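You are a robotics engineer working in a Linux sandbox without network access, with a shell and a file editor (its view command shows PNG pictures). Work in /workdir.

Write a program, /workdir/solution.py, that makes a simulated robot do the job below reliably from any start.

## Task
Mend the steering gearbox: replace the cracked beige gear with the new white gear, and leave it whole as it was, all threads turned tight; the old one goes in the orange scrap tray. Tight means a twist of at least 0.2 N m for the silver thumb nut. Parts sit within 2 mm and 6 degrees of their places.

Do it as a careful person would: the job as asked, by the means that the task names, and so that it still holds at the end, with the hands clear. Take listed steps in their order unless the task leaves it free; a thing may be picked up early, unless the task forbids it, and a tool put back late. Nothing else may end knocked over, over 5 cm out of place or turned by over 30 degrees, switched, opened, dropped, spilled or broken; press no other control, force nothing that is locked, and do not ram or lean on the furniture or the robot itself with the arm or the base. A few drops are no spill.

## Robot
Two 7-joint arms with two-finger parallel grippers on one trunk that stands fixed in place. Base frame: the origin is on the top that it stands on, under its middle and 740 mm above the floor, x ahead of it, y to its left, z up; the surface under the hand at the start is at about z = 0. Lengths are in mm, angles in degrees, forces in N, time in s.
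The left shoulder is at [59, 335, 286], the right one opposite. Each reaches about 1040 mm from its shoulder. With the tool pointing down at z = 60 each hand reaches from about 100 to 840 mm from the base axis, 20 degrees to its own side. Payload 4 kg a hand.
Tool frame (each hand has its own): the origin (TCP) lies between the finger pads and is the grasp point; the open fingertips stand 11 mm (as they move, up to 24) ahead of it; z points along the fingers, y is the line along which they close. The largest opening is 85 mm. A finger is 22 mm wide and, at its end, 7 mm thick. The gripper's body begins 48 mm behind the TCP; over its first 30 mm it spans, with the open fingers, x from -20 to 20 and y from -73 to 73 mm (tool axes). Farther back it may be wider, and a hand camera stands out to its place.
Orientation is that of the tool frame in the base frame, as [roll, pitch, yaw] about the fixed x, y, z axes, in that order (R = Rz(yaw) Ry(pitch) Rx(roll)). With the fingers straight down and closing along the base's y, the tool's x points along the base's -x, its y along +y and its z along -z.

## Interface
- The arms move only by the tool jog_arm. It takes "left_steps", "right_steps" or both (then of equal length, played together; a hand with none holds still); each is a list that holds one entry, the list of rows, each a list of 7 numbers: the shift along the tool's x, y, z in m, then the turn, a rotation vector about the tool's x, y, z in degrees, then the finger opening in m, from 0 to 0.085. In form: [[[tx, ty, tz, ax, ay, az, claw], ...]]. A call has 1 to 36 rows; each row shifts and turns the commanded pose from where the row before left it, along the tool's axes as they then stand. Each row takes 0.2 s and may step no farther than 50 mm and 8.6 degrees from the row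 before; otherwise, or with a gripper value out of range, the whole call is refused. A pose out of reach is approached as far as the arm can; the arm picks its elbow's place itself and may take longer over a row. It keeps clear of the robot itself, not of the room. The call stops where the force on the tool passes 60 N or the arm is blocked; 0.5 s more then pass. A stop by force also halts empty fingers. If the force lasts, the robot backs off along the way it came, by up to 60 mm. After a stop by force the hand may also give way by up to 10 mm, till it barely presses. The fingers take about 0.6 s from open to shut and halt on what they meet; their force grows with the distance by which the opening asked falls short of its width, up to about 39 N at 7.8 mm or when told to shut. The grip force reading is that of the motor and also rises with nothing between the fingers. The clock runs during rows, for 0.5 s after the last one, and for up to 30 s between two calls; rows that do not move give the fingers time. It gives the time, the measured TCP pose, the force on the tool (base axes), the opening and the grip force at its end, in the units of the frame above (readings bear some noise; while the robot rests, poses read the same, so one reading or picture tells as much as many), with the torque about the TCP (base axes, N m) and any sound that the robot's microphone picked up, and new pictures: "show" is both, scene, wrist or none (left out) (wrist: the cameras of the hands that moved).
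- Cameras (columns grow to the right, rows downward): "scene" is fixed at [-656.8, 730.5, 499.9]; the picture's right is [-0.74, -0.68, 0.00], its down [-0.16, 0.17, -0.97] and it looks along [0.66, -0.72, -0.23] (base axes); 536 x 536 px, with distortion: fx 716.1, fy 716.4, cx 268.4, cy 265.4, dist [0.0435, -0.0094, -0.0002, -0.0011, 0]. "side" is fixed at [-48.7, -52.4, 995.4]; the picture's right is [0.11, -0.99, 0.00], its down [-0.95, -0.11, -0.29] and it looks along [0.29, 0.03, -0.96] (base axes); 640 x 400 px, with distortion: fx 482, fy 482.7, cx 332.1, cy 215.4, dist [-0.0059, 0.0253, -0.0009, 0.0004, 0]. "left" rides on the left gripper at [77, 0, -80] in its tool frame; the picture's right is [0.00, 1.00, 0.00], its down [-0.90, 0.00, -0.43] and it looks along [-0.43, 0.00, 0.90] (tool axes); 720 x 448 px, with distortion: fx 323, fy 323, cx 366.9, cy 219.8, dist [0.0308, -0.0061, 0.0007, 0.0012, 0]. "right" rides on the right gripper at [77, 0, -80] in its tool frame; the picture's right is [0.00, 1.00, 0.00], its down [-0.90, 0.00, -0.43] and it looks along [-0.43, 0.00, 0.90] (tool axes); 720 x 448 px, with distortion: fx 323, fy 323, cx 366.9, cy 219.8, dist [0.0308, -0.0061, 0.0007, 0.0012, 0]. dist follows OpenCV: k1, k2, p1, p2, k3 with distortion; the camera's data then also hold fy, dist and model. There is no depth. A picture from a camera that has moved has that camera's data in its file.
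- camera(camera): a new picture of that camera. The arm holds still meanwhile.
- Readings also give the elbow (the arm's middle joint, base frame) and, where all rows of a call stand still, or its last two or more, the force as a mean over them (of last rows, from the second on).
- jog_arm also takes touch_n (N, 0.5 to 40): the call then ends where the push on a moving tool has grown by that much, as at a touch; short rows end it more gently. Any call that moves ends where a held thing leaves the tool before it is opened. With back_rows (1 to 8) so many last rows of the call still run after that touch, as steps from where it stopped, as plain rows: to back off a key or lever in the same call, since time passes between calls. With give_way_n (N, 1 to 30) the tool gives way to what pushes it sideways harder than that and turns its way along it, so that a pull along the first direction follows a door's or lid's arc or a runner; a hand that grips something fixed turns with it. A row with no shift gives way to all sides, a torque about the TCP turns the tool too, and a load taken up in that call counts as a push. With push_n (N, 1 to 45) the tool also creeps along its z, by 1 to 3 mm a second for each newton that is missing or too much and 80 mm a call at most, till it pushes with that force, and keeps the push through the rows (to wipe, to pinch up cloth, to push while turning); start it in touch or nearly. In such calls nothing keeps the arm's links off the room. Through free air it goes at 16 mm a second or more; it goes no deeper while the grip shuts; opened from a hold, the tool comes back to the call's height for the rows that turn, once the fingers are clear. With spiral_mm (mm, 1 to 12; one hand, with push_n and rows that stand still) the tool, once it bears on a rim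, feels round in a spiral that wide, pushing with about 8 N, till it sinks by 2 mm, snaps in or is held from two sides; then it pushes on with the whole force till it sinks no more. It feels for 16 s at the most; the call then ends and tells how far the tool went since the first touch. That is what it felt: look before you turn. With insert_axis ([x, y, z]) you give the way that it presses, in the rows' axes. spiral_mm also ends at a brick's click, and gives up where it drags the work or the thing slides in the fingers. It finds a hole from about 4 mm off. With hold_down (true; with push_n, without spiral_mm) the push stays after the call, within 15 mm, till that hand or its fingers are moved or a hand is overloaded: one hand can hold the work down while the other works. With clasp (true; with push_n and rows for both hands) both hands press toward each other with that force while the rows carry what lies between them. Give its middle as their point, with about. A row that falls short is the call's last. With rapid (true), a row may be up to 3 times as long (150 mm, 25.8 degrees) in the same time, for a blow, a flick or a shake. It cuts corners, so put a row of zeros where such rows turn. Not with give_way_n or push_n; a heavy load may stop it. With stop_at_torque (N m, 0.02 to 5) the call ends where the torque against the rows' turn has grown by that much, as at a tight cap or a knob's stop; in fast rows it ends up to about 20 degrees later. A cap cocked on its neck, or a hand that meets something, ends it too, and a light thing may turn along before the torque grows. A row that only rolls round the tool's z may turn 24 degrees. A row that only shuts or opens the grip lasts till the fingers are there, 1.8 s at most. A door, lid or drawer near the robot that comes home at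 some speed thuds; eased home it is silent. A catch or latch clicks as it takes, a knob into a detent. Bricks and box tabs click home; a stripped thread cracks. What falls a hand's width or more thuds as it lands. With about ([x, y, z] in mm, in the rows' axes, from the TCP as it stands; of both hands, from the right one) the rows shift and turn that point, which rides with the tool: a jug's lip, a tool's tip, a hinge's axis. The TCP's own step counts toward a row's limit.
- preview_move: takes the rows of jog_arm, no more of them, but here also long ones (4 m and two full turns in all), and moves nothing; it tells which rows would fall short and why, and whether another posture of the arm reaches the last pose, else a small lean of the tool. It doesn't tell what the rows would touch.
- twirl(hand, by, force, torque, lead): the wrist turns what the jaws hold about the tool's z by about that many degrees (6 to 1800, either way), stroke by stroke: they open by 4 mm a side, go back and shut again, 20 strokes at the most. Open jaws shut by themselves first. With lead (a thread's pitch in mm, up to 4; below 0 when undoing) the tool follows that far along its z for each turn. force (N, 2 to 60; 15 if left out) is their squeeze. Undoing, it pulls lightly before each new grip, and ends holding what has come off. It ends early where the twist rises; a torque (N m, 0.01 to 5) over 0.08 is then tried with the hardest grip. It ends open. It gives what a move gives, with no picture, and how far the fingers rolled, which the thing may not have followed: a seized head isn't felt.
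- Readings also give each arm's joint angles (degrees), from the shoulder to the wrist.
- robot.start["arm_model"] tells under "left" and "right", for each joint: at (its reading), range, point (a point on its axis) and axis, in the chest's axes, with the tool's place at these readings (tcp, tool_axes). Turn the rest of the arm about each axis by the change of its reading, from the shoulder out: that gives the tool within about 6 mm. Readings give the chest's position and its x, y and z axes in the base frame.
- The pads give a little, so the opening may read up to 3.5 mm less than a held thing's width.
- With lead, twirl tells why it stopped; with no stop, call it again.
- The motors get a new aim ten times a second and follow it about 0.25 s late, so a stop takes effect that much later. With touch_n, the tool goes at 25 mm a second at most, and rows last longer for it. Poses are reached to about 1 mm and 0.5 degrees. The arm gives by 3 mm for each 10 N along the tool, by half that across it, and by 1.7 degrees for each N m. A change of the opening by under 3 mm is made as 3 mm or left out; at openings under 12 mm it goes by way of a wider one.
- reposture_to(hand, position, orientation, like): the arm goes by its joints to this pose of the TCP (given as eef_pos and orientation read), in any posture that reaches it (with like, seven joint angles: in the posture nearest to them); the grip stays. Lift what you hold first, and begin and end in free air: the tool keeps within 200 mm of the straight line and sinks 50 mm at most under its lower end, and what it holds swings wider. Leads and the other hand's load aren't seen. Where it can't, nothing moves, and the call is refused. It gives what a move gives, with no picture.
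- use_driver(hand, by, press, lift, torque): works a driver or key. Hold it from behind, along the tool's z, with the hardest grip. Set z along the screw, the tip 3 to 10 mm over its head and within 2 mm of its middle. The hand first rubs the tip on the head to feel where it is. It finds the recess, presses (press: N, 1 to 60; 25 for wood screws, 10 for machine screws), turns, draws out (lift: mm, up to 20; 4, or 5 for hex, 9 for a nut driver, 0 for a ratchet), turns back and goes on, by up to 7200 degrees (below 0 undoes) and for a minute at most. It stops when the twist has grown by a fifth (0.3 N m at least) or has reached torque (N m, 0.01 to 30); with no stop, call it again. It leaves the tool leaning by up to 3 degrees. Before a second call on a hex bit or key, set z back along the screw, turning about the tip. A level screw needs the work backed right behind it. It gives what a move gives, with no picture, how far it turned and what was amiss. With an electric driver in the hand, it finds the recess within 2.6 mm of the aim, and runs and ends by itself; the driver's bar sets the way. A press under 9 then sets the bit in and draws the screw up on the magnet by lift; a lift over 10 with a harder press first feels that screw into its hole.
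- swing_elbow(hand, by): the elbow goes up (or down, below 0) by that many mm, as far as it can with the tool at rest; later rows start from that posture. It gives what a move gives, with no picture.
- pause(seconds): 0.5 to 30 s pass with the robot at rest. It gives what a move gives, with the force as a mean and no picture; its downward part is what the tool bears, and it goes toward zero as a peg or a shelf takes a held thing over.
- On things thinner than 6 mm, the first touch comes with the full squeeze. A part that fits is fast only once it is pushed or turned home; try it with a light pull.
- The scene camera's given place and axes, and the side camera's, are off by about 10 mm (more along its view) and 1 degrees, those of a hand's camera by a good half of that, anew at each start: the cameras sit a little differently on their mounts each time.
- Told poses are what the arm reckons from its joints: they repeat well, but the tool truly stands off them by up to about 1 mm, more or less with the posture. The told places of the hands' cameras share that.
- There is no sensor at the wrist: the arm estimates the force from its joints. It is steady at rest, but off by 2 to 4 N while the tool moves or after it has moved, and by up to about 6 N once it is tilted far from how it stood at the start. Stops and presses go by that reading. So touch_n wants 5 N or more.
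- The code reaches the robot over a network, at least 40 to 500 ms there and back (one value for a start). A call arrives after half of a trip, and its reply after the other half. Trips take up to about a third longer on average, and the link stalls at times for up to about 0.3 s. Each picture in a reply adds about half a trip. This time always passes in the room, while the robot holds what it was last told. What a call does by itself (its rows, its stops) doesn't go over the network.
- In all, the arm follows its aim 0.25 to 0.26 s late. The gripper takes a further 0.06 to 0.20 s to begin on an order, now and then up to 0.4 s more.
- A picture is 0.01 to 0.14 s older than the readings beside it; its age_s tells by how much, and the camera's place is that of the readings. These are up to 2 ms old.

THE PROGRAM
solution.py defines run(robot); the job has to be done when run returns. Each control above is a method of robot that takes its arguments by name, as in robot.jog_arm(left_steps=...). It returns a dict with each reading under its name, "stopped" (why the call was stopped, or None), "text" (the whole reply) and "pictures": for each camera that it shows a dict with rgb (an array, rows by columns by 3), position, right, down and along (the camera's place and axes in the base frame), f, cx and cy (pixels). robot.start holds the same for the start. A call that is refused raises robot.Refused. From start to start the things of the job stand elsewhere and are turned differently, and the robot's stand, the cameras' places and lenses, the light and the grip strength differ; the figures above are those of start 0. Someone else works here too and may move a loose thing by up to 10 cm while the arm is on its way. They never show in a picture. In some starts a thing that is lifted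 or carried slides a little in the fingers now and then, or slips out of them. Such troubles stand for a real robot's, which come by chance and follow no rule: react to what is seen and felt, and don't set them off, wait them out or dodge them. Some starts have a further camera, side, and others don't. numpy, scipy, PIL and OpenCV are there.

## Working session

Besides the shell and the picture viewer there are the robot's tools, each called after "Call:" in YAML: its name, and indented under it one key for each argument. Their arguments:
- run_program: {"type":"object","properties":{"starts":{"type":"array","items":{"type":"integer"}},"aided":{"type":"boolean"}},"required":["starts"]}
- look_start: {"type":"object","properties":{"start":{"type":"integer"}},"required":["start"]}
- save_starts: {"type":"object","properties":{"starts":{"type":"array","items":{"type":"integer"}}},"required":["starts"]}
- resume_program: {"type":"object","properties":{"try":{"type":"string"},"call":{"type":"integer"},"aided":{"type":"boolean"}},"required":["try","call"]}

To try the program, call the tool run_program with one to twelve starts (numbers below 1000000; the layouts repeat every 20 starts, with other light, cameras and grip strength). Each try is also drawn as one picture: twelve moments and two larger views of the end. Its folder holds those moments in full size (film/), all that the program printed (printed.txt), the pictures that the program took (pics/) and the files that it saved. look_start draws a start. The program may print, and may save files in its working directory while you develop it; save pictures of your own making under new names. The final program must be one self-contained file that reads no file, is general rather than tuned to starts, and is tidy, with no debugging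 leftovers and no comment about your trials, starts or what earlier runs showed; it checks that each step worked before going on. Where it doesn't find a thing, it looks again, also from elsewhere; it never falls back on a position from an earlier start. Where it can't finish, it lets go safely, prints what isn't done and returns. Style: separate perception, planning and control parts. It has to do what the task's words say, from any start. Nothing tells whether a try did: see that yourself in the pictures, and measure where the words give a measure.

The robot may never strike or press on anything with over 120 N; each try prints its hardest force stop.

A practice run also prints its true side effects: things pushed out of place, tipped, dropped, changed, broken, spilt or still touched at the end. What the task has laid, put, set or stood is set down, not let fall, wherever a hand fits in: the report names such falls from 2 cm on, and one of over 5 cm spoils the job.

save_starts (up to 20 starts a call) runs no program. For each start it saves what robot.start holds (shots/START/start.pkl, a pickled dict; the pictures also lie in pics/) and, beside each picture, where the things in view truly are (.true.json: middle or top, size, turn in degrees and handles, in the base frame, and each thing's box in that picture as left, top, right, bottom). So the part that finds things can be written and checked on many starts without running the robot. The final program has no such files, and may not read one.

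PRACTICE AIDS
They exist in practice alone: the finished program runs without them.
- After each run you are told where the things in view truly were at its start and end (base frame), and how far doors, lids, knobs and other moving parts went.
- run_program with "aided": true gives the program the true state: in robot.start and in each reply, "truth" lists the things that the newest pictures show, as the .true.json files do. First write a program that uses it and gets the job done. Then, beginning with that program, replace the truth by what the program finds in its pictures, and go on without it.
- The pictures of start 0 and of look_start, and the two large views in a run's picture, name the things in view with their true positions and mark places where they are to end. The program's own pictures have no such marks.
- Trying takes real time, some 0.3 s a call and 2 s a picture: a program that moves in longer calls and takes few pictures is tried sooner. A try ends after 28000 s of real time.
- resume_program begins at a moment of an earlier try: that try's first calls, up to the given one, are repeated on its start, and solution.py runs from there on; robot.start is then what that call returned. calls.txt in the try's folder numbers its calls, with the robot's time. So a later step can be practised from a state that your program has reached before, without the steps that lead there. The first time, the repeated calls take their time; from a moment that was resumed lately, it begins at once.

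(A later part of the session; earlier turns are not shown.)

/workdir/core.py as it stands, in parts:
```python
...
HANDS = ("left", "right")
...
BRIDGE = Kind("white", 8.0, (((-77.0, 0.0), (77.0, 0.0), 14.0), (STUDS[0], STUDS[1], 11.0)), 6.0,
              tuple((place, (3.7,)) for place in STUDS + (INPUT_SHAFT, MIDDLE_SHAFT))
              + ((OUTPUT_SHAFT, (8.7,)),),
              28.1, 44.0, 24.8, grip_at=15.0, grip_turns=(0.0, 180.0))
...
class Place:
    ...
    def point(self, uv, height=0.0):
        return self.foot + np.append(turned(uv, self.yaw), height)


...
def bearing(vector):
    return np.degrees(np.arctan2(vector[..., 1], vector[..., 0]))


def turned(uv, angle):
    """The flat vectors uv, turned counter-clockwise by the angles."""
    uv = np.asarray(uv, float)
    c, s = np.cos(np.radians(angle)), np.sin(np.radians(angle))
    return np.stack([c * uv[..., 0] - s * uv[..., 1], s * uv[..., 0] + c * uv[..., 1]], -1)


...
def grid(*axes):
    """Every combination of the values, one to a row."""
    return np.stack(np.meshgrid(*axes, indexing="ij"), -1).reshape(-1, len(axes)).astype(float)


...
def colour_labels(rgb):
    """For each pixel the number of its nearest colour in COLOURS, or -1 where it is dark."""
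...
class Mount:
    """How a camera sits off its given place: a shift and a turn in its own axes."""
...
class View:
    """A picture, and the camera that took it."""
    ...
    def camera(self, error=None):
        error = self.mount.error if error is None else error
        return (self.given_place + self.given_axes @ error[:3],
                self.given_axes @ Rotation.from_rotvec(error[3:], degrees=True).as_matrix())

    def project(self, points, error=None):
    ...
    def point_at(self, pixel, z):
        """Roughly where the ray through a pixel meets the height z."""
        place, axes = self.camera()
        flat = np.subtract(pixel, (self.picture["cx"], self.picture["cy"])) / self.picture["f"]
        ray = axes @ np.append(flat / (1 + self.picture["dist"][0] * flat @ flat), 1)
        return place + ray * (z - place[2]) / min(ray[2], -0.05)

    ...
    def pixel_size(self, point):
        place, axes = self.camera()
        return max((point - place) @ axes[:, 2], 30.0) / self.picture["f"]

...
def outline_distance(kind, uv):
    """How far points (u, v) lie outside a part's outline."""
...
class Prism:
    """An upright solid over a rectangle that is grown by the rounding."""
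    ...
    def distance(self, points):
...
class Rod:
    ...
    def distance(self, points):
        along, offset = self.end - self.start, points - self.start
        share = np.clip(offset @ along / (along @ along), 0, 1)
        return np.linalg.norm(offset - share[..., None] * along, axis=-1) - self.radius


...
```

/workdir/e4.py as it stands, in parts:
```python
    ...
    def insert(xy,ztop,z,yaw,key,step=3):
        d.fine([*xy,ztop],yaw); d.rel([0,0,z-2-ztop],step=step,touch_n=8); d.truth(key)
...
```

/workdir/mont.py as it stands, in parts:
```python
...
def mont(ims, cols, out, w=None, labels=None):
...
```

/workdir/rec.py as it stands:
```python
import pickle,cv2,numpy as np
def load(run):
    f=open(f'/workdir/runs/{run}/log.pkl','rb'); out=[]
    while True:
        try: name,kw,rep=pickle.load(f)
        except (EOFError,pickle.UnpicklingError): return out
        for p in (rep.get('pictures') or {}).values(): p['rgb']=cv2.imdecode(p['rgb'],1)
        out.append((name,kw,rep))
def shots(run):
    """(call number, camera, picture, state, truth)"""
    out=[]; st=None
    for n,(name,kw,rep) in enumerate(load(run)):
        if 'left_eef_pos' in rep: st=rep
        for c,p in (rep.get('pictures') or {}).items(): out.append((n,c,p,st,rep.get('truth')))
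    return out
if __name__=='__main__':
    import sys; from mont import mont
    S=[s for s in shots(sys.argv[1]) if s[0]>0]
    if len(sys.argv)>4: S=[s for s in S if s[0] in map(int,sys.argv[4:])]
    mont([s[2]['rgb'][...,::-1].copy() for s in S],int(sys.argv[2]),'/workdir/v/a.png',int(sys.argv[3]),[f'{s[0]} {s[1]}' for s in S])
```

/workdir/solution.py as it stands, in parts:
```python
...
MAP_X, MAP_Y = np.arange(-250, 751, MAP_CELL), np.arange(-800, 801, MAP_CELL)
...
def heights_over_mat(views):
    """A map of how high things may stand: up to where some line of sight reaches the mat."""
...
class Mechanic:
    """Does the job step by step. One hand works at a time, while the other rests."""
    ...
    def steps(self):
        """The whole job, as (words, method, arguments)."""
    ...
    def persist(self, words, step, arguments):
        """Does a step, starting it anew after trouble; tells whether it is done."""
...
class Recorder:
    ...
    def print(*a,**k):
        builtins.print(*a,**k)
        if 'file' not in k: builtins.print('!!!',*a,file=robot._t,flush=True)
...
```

View /workdir/v/a.png

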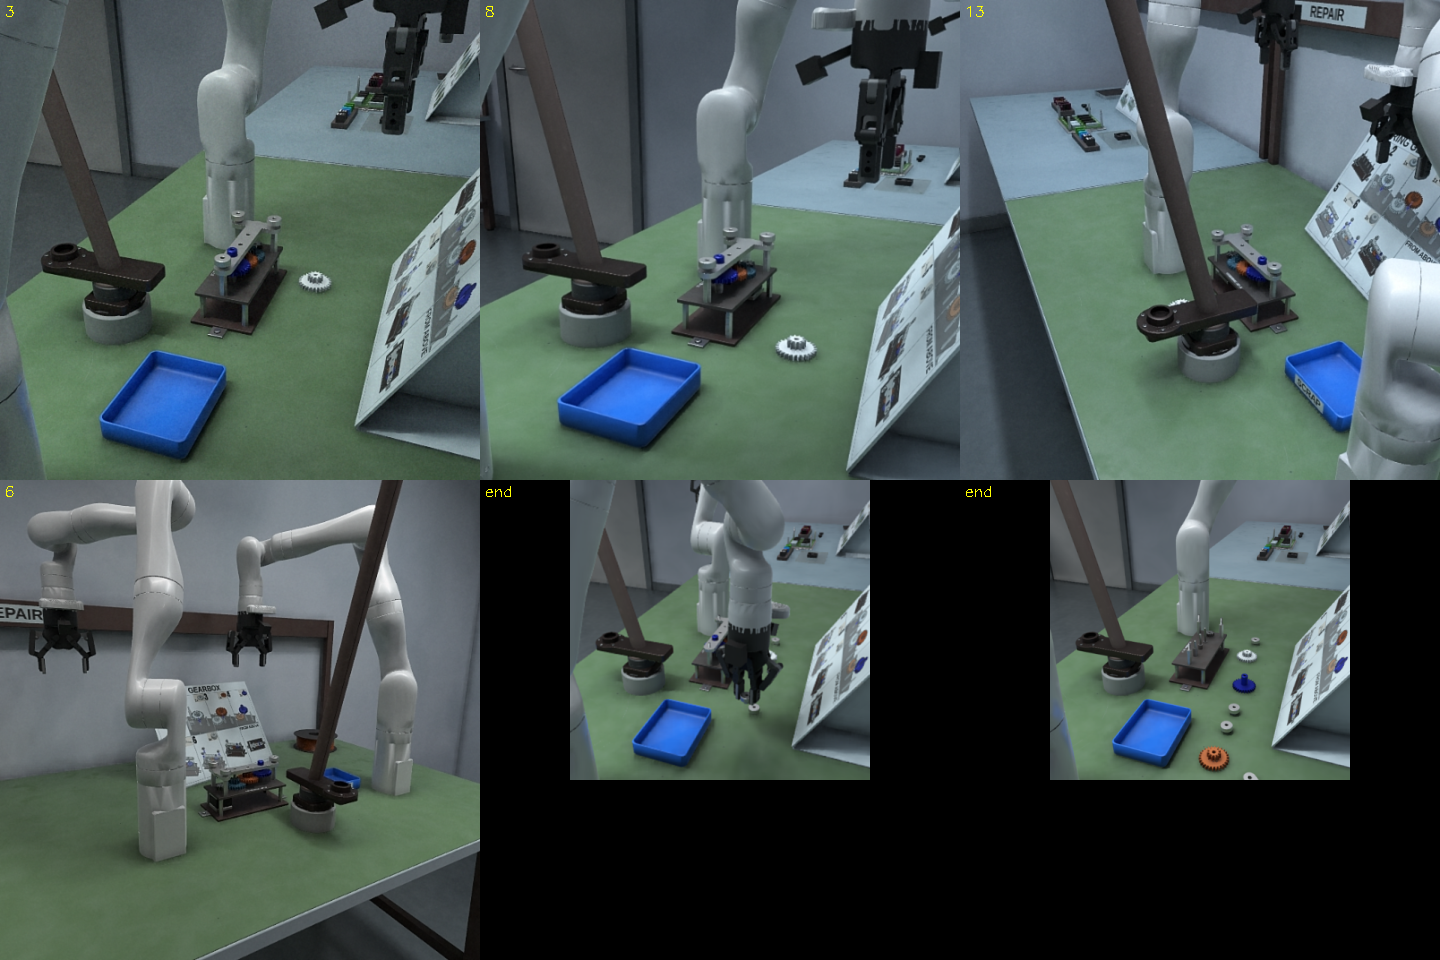

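```bash
cd /workdir && cat mont.py; python3 - <<'EOF'
import cv2,numpy as np,glob
from mont import mont
ims=[cv2.imread(glob.glob(f'shots/{n}/pics/*scene.png')[0]) for n in range(20)]
mont(ims,5,'v/a.png',300,[str(n) for n in range(20)])
EOF
cat /tmp/t/hm.py | head -30
```

```text
import sys, cv2, numpy as np
def mont(ims, cols, out, w=None, labels=None):
    ims=[cv2.imread(i) if isinstance(i,str) else i for i in ims]
    if w: ims=[cv2.resize(i,(w,int(i.shape[0]*w/i.shape[1])),interpolation=cv2.INTER_AREA if w<i.shape[1] else cv2.INTER_CUBIC) for i in ims]
    H=max(i.shape[0] for i in ims); W=max(i.shape[1] for i in ims)
    rows=(len(ims)+cols-1)//cols
    M=np.zeros((rows*H,cols*W,3),np.uint8)
    for k,i in enumerate(ims):
        r,c=divmod(k,cols); M[r*H:r*H+i.shape[0],c*W:c*W+i.shape[1]]=i
        if labels: cv2.putText(M,str(labels[k]),(c*W+4,r*H+16),0,0.5,(0,255,255),1)
    cv2.imwrite(out,M)
if __name__=='__main__':
    mont(sys.argv[4:],int(sys.argv[2]),sys.argv[1],int(sys.argv[3]) or None,[a.split('/')[-1] for a in sys.argv[4:]])
from cal import *
from mont import mont
ims=[]
def show(H,T,lab):
    im=cv2.applyColorMap((H*255/MAP_TOP).astype(np.uint8),cv2.COLORMAP_JET)[::-1,::-1]; im=cv2.resize(im,None,fx=4,fy=4,interpolation=cv2.INTER_NEAREST)
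    px=lambda p:(int((800-p[1])*0.4+2),int((750-p[0])*0.4+2))
    for t in [t for t in T.values() if 'centre' in t]: cv2.circle(im,px(t['centre']),3,(255,255,255),-1)
    for p in (*SHOULDER.values(),(0,0)): cv2.circle(im,px(p),20,(0,0,0),1)
    cv2.putText(im,lab,(5,15),0,0.5,(255,255,255)); return im
for r in sys.argv[1:]:
    V,T=views(r); b=T['silver bridge plate']['centre']; print('==',r,T.get('orange scrap tray'))
    first=[v for h in HANDS for v in V[h] if v.n<13]
    t=time.time(); H=heights_over_mat(first); print(time.time()-t); ims.append(show(H,T,r))
    for h in HANDS:
        C=[v for v in V[h] if v.n>13][:4]
        if C: calibrate(C,Place(np.array([*b[:2],0.]),90))
    H=heights_over_mat(V['left']+V['right']); ims.append(show(H,T,'all'))
    for h in HANDS:
        for v in V[h]:
            t=time.time(); S=spot_part(v,TRAY,v.point_at((360,200),0),450)
            if S: print(h,v.n,[(round(float(s),2),p.foot[:2].round().tolist(),p.yaw%180) for s,p in S[:2]],round(time.time()-t,1))
mont(ims,2,'/workdir/v/a.png')
```

View /workdir/v/a.png

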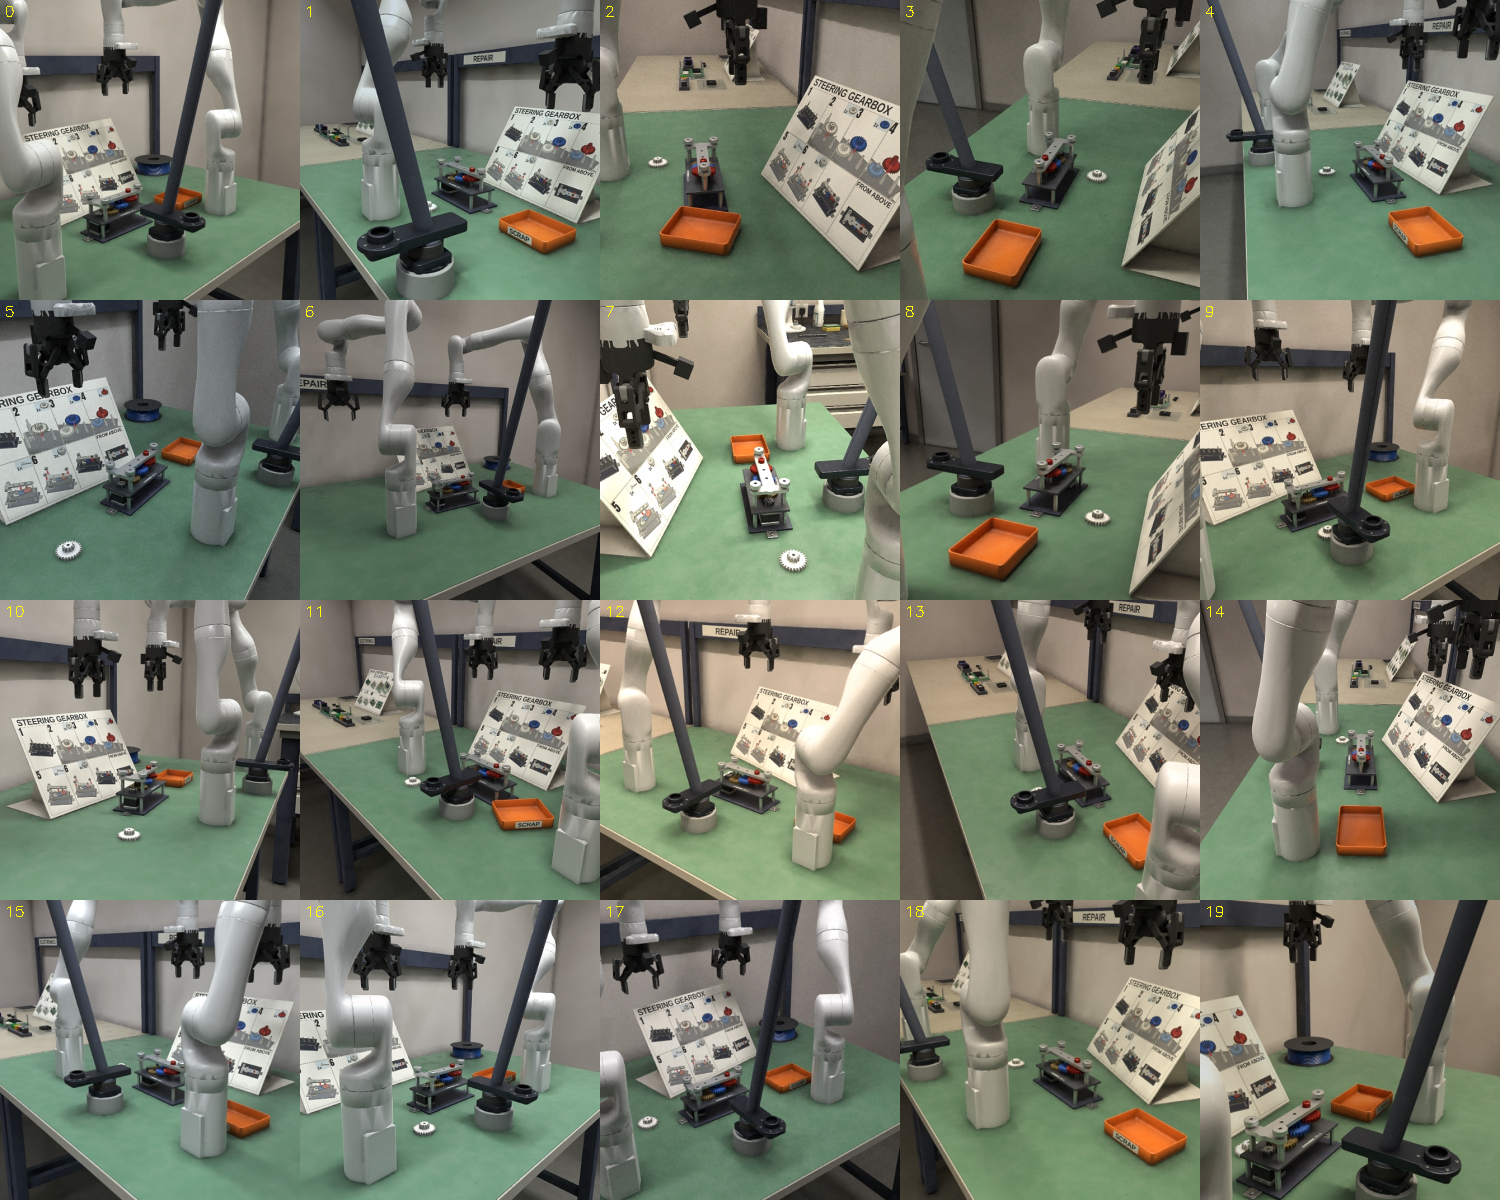

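```bash
cd /workdir && cat /tmp/t/cal.py | head -30; cat > /tmp/t/replay.py <<'EOF'
"""replays a recorded run through the present program as long as its calls agree"""
import sys; sys.path.insert(0,'/workdir')
import rec, numpy as np
class Done(Exception): pass
class Refused(Exception): pass
class Replay:
    Refused=Refused
    def __init__(s,run,upto=None):
        s.L=rec.load(run); s.start=s.L[0][2]; s.n=0; s.upto=upto or len(s.L)-1
    def note(s,*a): pass
    def __getattr__(s,name):
        def f(**kw):
            if s.n>=s.upto: raise Done
            s.n+=1; nm,k,rep=s.L[s.n]
            assert nm==name,(s.n,nm,name)
            return rep
        return f
def state(run,upto=None,mod=None):
    """the Mechanic of the run's own program, after that many calls"""
    import importlib.util
    spec=importlib.util.spec_from_file_location('sol',f'/workdir/runs/{run}/solution.py'); M=importlib.util.module_from_spec(spec); sys.modules['sol']=M; spec.loader.exec_module(M)
    r=Replay(run,upto); m=M.Mechanic(r)
    try:
        for st in m.steps():
            if not m.persist(*st): break
    except Done: pass
    return M,m,r
EOF
cd /tmp/t && cat > hm2.py <<'EOF'
from replay import *
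import cv2
from mont import mont
ims=[]
for run in sys.argv[1:]:
    M,m,r=state(run,50)
    H=M.heights_over_mat(m.overviews); H6=M.heights_over_mat(m.overviews[:6])
    for h in (H6,H):
        free=(h==0); xs=np.where(free.any(0),M.MAP_X[::-1][free[::-1].argmax(0)],np.nan)
        print(run,list(m.gearbox.values())[0].foot[:2].round(),'far edge pct',np.nanpercentile(xs,[50,75,90,100]), 'rows',M.MAP_X[free.sum(1)>8].max())
    im=cv2.applyColorMap((H*255/M.MAP_TOP).astype(np.uint8),cv2.COLORMAP_JET)[::-1,::-1]; ims.append(cv2.resize(im,None,fx=4,fy=4,interpolation=cv2.INTER_NEAREST))
mont(ims,2,'/workdir/v/a.png')
EOF
python3 hm2.py 010_start3 010_start9 010_start2 010_start11
```

```text
import sys,time; sys.path.insert(0,'/workdir')
from core import *
import core
from rec import shots
def views(run):
    S=shots(run); T={t['name']:t for s in S for t in s[4] or []}; M={h:Mount() for h in HANDS}; V={h:[] for h in HANDS}
    for h in HANDS:
        H=[s for s in S if s[1]==h]
        off=np.median([s[2]['position']-(s[3][h+'_eef_pos']+Rotation.from_euler('xyz',s[3][h+'_orientation'],degrees=True).apply(CAMERA_IN_TOOL)) for s in H],0)
        for s in H: v=View(s[2],M[h],off); v.n=s[0]; v.state=s[3]; V[h].append(v)
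    return V,T
if __name__=='__main__':
  for r in sys.argv[1:]:
    V,T=views(r); b=T['silver bridge plate']['centre']; print('==',r,b)
    best=(0,None)
    for h in HANDS:
        for v in V[h]:
            t=time.time(); s,p=match_gearbox(v); print(h,v.n,round(s,2),p and (p.foot.round(),p.yaw),round(time.time()-t,2))
            if v.n<13 and s>best[0]: best=s,p
    for h in HANDS:
        C=[v for v in V[h] if v.n>13][:4]
        if C:
            g=calibrate(C,best[1]); print(h,g,C[0].mount.error.round(2))
            for v in C: print('    ',[(np.round((p-g.point(uv,z))[:2],1).tolist(),round(float(s),2)) for uv,z,rr in LANDMARKS for p,s in [find_circle(v,g.point(uv,z),rr,2)]])
010_start3 [149. 135.] far edge pct [570. 570. 575. 580.] rows 580.0
010_start3 [149. 135.] far edge pct [570. 570. 580. 590.] rows 580.0
010_start9 [200. -14.] far edge pct [570. 570. 570. 570.] rows 570.0
010_start9 [200. -14.] far edge pct [570. 570. 631. 670.] rows 660.0
010_start2 [300. 185.] far edge pct [570. 570. 570. 570.] rows 570.0
010_start2 [300. 185.] far edge pct [570. 735. 750. 750.] rows 750.0
010_start11 [150.  35.] far edge pct [570. 570. 570. 570.] rows 570.0
010_start11 [150.  35.] far edge pct [570. 570. 580. 620.] rows 600.0
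```

View /workdir/v/a.png

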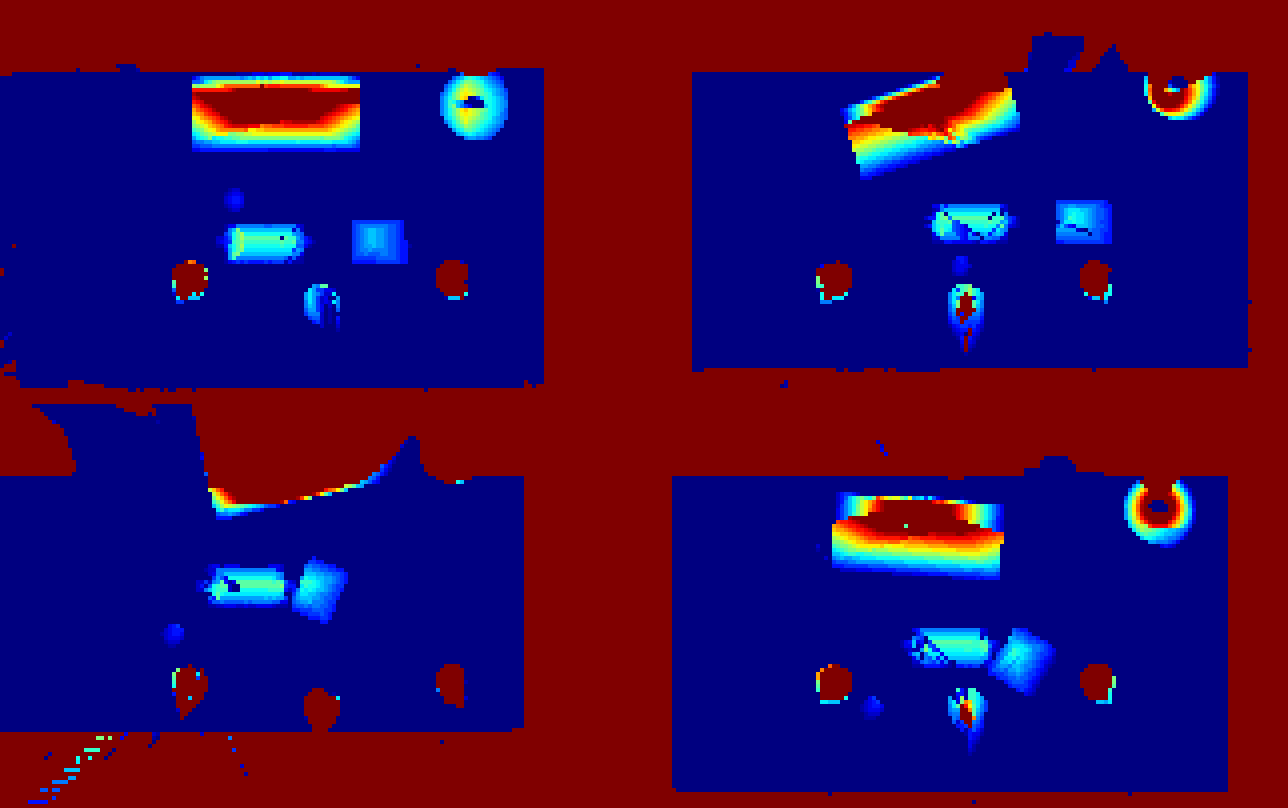

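```bash
cd /tmp/t && cat > s2.py <<'EOF'
from replay import *
import cv2, core
from mont import mont
S=[s for s in rec.shots('010_start2') if s[0]>217]
print(len(S),[t for t in S[0][4] if 'bridge' in t['name']])
ims=[]
for s in S[:3]:
    rgb=s[2]['rgb']; L=core.colour_labels(rgb.astype(np.float32))
    pal=np.array([(0,90,0),(255,255,255),(120,180,220),(255,0,0),(0,0,255),(0,128,255),(0,0,0)],np.uint8)
    ims+=[rgb[...,::-1].copy(),pal[L]]
mont(ims,2,'/workdir/v/a.png')
EOF
python3 s2.py
```

```text
132 [{'name': 'silver bridge plate', 'centre': [362.0, 232.0, 57.0], 'size': [182.0, 86.0, 8.0], 'yaw': -28.0, 'tilt': 75, 'foot_top_z': [-29.0, 143.0]}]
```

View /workdir/v/a.png

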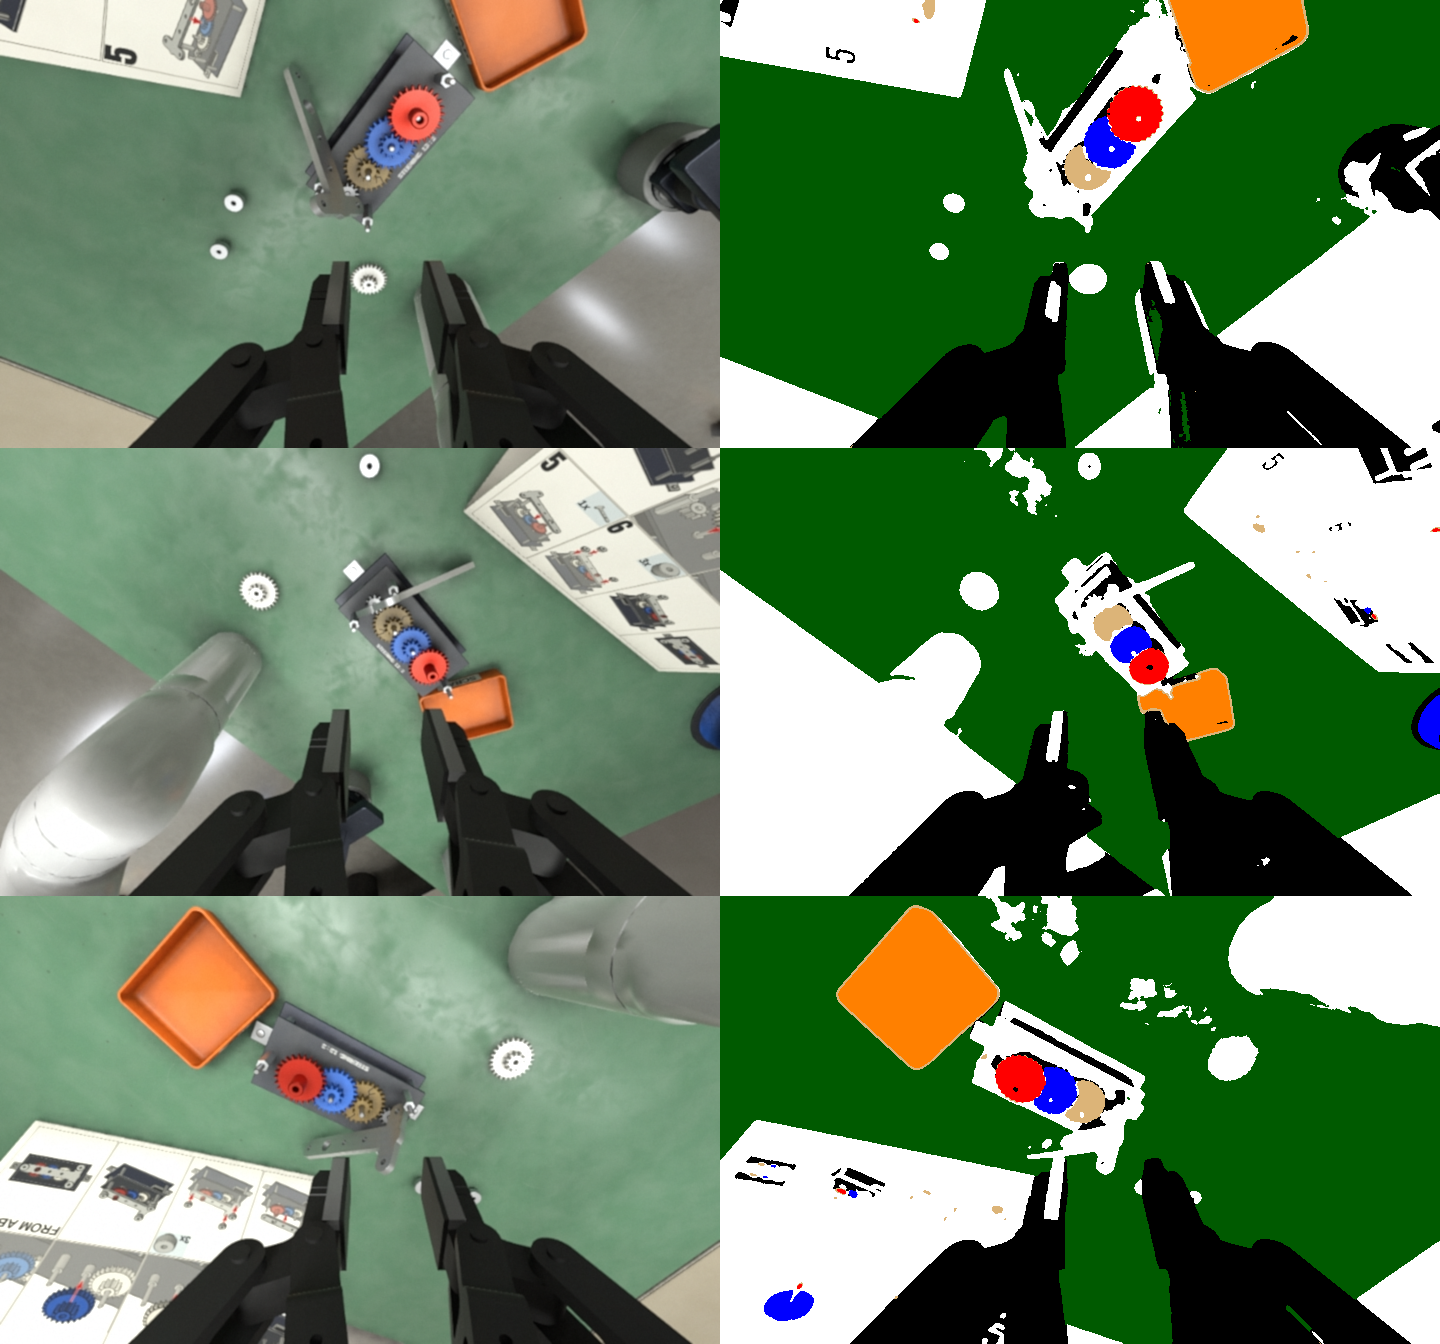

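```bash
cd /tmp/t && python3 -c "import cv2;print(cv2.__version__, cv2.createLineSegmentDetector())" && cat > tumble.py <<'EOF'
import sys,time; sys.path.insert(0,'/workdir')
from core import *
import itertools

def plate_edges(kind, step):
    """Points (u, v) along the rim and the holes of a plate, their outward normals, and which are on holes."""
    points, normals = [], []
    for a, b, radius in kind.outline:
        along = np.subtract(b, a); length = np.hypot(*along)
        for side in (90, -90):
            normal = turned(along / length, side)
            spine = np.linspace(a, b, 1 + int(length / step))[1:-1]
            points += [spine + radius * normal]; normals += [np.tile(normal, (len(spine), 1))]
        for end, sign in ((a, -1), (b, 1)):
            fan = turned(sign * along / length, np.linspace(-90, 90, 1 + int(np.pi * radius / step)))
            points += [end + radius * fan]; normals += [fan]
    points, normals = np.vstack(points), np.vstack(normals)
    outer = outline_distance(kind, points) > -0.1
    points, normals = [points[outer]], [normals[outer]]
    for middle, (radius,) in kind.marks:
        fan = turned((1, 0), np.arange(0, 360, 360 / np.ceil(2 * np.pi * radius / step)))
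        points += [middle + radius * fan]; normals += [-fan]
    return np.vstack(points), np.vstack(normals), np.arange(sum(map(len, points))) >= outer.sum()

class Edges:
    """The edges in a picture: their strength, up to 1, and twice their angle."""
    def __init__(self, view):
        self.view = view
        image = cv2.GaussianBlur(view.rgb, (0, 0), 0.8)
        image = 100 * np.log(image + 25)
        grey = image.mean(-1, keepdims=True)
        self.image = image = 2.5 * (image - grey) + 0.6 * grey
        dx, dy = (cv2.Sobel(image, cv2.CV_32F, *order) / 8 for order in ((1, 0), (0, 1)))
        edges = ((dx + 1j * dy) ** 2).sum(-1)
        strength = np.sqrt(np.abs(edges)) + 1e-3
        edges /= strength * (strength + 4)
        self.field = np.dstack([edges.real, edges.imag]).astype(np.float32)
        self.blurred = {}
    def support(self, points, tangents, blur):
        if blur not in self.blurred:
            self.blurred[blur] = cv2.GaussianBlur(self.field, (0, 0), blur)
        pixels = self.view.project(points)
        run = self.view.project(points + tangents) - pixels
        field = cv2.remap(self.blurred[blur], pixels.astype(np.float32), None, cv2.INTER_LINEAR)
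        x, y = run[..., 0], run[..., 1]
        return (field[..., 0] * (y * y - x * x) - field[..., 1] * 2 * x * y) / (x * x + y * y + 1e-9)
    def segments(self, near, reach):
        """Rays to the two ends of each long straight edge near a point."""
        layers = (self.image.mean(-1) * 1.5 - 300, 128 + 2 * (self.image[..., 1] - self.image.mean(-1)))
        found = [cv2.createLineSegmentDetector().detect(np.clip(layer, 0, 255).astype(np.uint8))[0] for layer in layers]
        ends = np.vstack([lines.reshape(-1, 2, 2) for lines in found if lines is not None])
        size = self.view.pixel_size(near)
        keep = (np.linalg.norm(ends[:, 0] - ends[:, 1], axis=-1) * size > 30) & (np.linalg.norm(ends - self.view.project(near), axis=-1).max(1) * size < reach)
        return np.array([[self.view.point_at(p, 0) - self.view.camera()[0] for p in pair] for pair in ends[keep]]).reshape(-1, 2, 3)

def lines_in_space(edges, near, reach):
    lines = []
    rays = [e.segments(near, reach + 60) for e in edges]
    for (i, a), (j, b) in itertools.combinations(enumerate(rays), 2):
        eye_a, eye_b = edges[i].view.camera()[0], edges[j].view.camera()[0]
        na, nb = (np.cross(r[:, 0], r[:, 1]) for r in (a, b))
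        ends_a = eye_a + a[:, None] * (((eye_b - eye_a) @ nb.T)[None, :, None] / np.einsum("aek,bk->abe", a, nb))[..., None]
        ends_b = eye_b + b[None] * (((eye_a - eye_b) @ na.T)[:, None, None] / np.einsum("bek,ak->abe", b, na))[..., None]
        ends_a, ends_b = ends_a.reshape(-1, 2, 3), ends_b.reshape(-1, 2, 3)
        along = ends_a[:, 1] - ends_a[:, 0]; length = np.linalg.norm(along, axis=-1)
        shares = np.clip(np.einsum("nek,nk->ne", ends_b - ends_a[:, :1], along) / length[:, None] ** 2, 0, 1)
        ok = (np.abs(shares[:, 0] - shares[:, 1]) * length > 25) & (length < 165) & (np.abs(ends_a[..., 2] - 75).max(1) < 80) & (np.linalg.norm(ends_a[..., :2] - near[:2], axis=-1).max(1) < reach)
        lines.append(ends_a[ok])
    return np.vstack(lines)

def plate_scores(edges, kind, feet, axes, step, blur):
    uv, out, holes = plate_edges(kind, step)
    points = feet[:, None] + uv @ np.swapaxes(axes[..., :2], 1, 2)
    normals = out @ np.swapaxes(axes[..., :2], 1, 2)
    up = axes[:, None, :, 2]
    tangents = np.cross(up, normals)
    total = 0
    for e in edges:
        sight = e.view.camera()[0] - points
        from_above, wall_shows = (sight * up).sum(-1) > 0, ((sight * normals).sum(-1) > 0) & ~holes
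        total = total + e.support(points + up * (kind.height * (from_above != wall_shows))[..., None], tangents, blur).mean(-1)
    return total / len(edges)

def locate_plate(views, kind, near, reach, room, verbose=False):
    t0=time.time()
    edges = [Edges(v) for v in views]
    lines = lines_in_space(edges, near, reach)
    along = lines[:, 1] - lines[:, 0]; length = np.linalg.norm(along, axis=-1); along /= length[:, None]
    samples = np.linspace(lines[:, 0], lines[:, 1], 12, axis=1)
    support = np.mean([e.support(samples, along[:, None], 1.0).mean(-1) for e in edges], axis=0)
    support = support * np.minimum(length, 100) ** 0.5 * (room(samples).max(-1) > 2)
    chosen = []
    for i in np.argsort(-support):
        if len(chosen) < 50 and all(np.linalg.norm(np.cross(lines[i] - lines[j, 0], along[j]), axis=-1).max() > 3 for j in chosen):
            chosen.append(i)
    if verbose: print(len(lines),'lines',time.time()-t0)
    (a, b, radius) = kind.outline[0]
    uv = plate_edges(kind, 20)[0]
    corners = np.vstack([np.insert(uv, 2, h, axis=1) for h in (0, kind.height)])
    def scores(feet, axes, step, blur):
        body = feet[:, None] + corners @ np.swapaxes(axes, 1, 2)
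        s = np.zeros(len(feet)); ok = body[..., 2].min(-1) > -4 - 2 * blur
        if ok.any(): s[ok] = plate_scores(edges, kind, feet[ok], axes[ok], step, blur)
        return s
    starts = []
    for i in chosen:
        slack = max(0, (b[0] - a[0] - length[i]) / 2)
        sign, roll, shift, w = grid((1, -1), np.arange(0, 360, 20), np.arange(-slack, slack + 8, 8), (0, kind.height)).T
        u = sign[:, None] * along[i]; side = np.cross(along[i], (0.01, 0.02, 1)); side /= np.linalg.norm(side)
        v = Rotation.from_rotvec(u * roll[:, None], degrees=True).apply(side)
        axes = np.stack([u, v, np.cross(u, v)], -1)
        feet = lines[i].mean(0) - np.einsum("nij,nj->ni", axes, np.column_stack([shift, np.full(len(w), radius), w]))
        s = scores(feet, axes, 10, 2.5)
        starts += [(s[k], feet[k], axes[k]) for k in np.argsort(-s)[:2]]
    if verbose: print('starts',time.time()-t0)
    rng = np.random.default_rng(0)
    for keep, blur, spreads in ((16, 2.5, (4, 3, 3, 2)), (6, 1.3, (2, 2, 1.3, 1.3, 0.8)), (3, 0.6, (0.8, 0.8, 0.5, 0.5, 0.3, 0.3))):
        better = []
        for _, foot, axes in sorted(starts, key=lambda s: -s[0])[:keep]:
            for spread in spreads:
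                steps = rng.normal(0, spread, (150, 6)) * (rng.random((150, 6)) < 0.5); steps[0] = 0
                feet = foot + steps[:, :3] @ axes.T
                tried = axes @ Rotation.from_rotvec(steps[:, 3:] / (30, 70, 70)).as_matrix()
                s = scores(feet, tried, 6, blur); k = s.argmax(); foot, axes = feet[k], tried[k]
            better.append((s[k], foot, axes))
        starts = better
        if verbose: print(blur,[(round(float(s),2),(f+4*x[:,2]).round().astype(int).tolist()) for s,f,x in sorted(starts,key=lambda s:-s[0])[:5]],round(time.time()-t0,1))
    return max(starts, key=lambda s: s[0])

def draw(views,kind,foot,axes,out='/workdir/v/a.png'):
    from mont import mont
    uv=plate_edges(kind,3)[0]; ims=[]
    for v in views:
        im=v.rgb[...,::-1].astype(np.uint8).copy(); c=v.project(foot).astype(int); im=cv2.resize(im,None,fx=2,fy=2)
        for h,col in ((0,(255,0,255)),(kind.height,(0,255,255))):
            for p in v.project(foot+np.insert(uv,2,h,axis=1)@axes.T): cv2.circle(im,(int(2*p[0]+1),int(2*p[1]+1)),1,col,-1)
        im=np.pad(im,((220,220),(220,220),(0,0))); x,y=np.clip(2*c,0,(1440,896)); ims.append(im[y:y+440,x:x+440])
    mont(ims,min(3,len(ims)),out)
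EOF
cat > t2.py <<'EOF'
from replay import *
from tumble import *
import pickle,os
def views_after(run,call):
    M,m,r=state(run,call); out=[]
    for s in rec.shots(run):
        if s[0]>call and s[1] in HANDS:
            c=m.cameras[s[1]]; mo=Mount(); mo.error=c.mount.error
            v=View(s[2],mo,np.median(c.offsets,axis=0)); v.n=s[0]; v.truth={t['name']:t for t in s[4]}; out.append(v)
            if len(out)>=12: break
    return out,list(m.gearbox.values())[0].foot,list(m.gearbox.values())[0].yaw
if __name__=='__main__':
    if not os.path.exists('v2.pkl'): pickle.dump(views_after('010_start2',217),open('v2.pkl','wb'))
    V,foot,yaw=pickle.load(open('v2.pkl','rb'))
    for v in V: print(v.n,v.camera()[0].round(),end='; ')
    sol=[Prism(foot,(102,51),0,0,10,yaw),Prism(foot,(96,43),0,0,54,yaw)]
    room=lambda p:np.min([s.distance(p) for s in sol],0)
    for sel in ([0,1,2],[0,1,2,3,4,5],[3,4,5],[1,3,5,7]):
        W=[V[i] for i in sel]
        s,f,ax=locate_plate(W,BRIDGE,np.array([280,230,50.]),230,room,True); print(sel,s,f+4*ax[:,2],bearing(ax[:,0]),np.degrees(np.arccos(abs(ax[2,2]))))
        if len(sel)==6: draw(W,BRIDGE,f,ax)
EOF
python3 t2.py
```

```text
4.12.0 < cv2.LineSegmentDetector 0x7fbf74e58c10>
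Trying to take off the bridge: the left hand stopped in row 6 (left hand): the held thing left the tool; the commanded pose is now the measured one
220 [368. 139. 411.]; 222 [366. 351. 481.]; 224 [162. 150. 411.]; 226 [264. 199. 411.]; 228 [383. 341. 481.]; 230 [160. 420. 411.]; 232 [244. 366. 411.]; 234 [134. 150. 481.]; 236 [369. 265. 410.]; 238 [366. 150. 411.]; 240 [240. 308. 480.]; 242 [224.  10. 410.]; 178 lines 0.2417891025543213
starts 0.9454934597015381
2.5 [(0.33, [254, 190, 26]), (0.33, [254, 192, 25]), (0.32, [254, 193, 25]), (0.32, [255, 192, 25]), (0.32, [254, 196, 26])] 1.4
1.3 [(0.4, [254, 195, 26]), (0.4, [254, 194, 26]), (0.39, [254, 198, 26]), (0.39, [254, 196, 26]), (0.39, [254, 194, 25])] 1.6
0.6 [(0.44, [254, 198, 27]), (0.44, [255, 192, 26]), (0.44, [254, 196, 26])] 1.6
[0, 1, 2] 0.44140042260637874 [254.25212701 198.14094057  26.640681  ] 90.61111765011859 74.08335010728959
705 lines 0.45873332023620605
starts 1.538839340209961
2.5 [(0.3, [255, 191, 25]), (0.3, [255, 196, 21]), (0.3, [254, 195, 18]), (0.3, [255, 195, 21]), (0.3, [255, 198, 21])] 2.3
1.3 [(0.35, [255, 191, 25]), (0.34, [256, 198, 24]), (0.34, [256, 198, 23]), (0.34, [256, 198, 23]), (0.34, [255, 190, 19])] 2.6
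0.6 [(0.39, [254, 191, 26]), (0.37, [256, 198, 25]), (0.37, [256, 198, 24])] 2.8
[0, 1, 2, 3, 4, 5] 0.3859280355485785 [254.46341927 191.44405962  26.48850285] -89.62257675720979 73.55315867829734
108 lines 0.22207903861999512
starts 1.08237886428833
2.5 [(0.3, [371, 227, 56]), (0.29, [255, 198, 31]), (0.29, [255, 195, 24]), (0.29, [254, 195, 21]), (0.29, [255, 192, 25])] 1.6
1.3 [(0.38, [369, 231, 65]), (0.38, [254, 193, 24]), (0.33, [255, 193, 19]), (0.33, [255, 194, 19]), (0.33, [255, 194, 18])] 1.8
0.6 [(0.44, [369, 232, 66]), (0.41, [255, 192, 23]), (0.36, [255, 195, 19])] 1.9
[3, 4, 5] 0.4391705788160822 [369.34761866 231.84365475  65.54448463] 147.80529277704574 75.92486795729263
262 lines 0.3036365509033203
starts 1.312403917312622
2.5 [(0.33, [255, 196, 20]), (0.33, [255, 196, 19]), (0.33, [252, 192, 25]), (0.33, [255, 196, 23]), (0.33, [255, 188, 21])] 1.9
1.3 [(0.38, [254, 193, 21]), (0.38, [254, 192, 17]), (0.37, [254, 193, 20]), (0.37, [255, 193, 18]), (0.37, [255, 190, 20])] 2.1
0.6 [(0.41, [255, 193, 21]), (0.4, [255, 192, 21]), (0.39, [254, 192, 19])] 2.3
[1, 3, 5, 7] 0.4054039605555125 [254.60507538 192.69409427  21.31408224] 89.6122931491754 88.07512829322731
```

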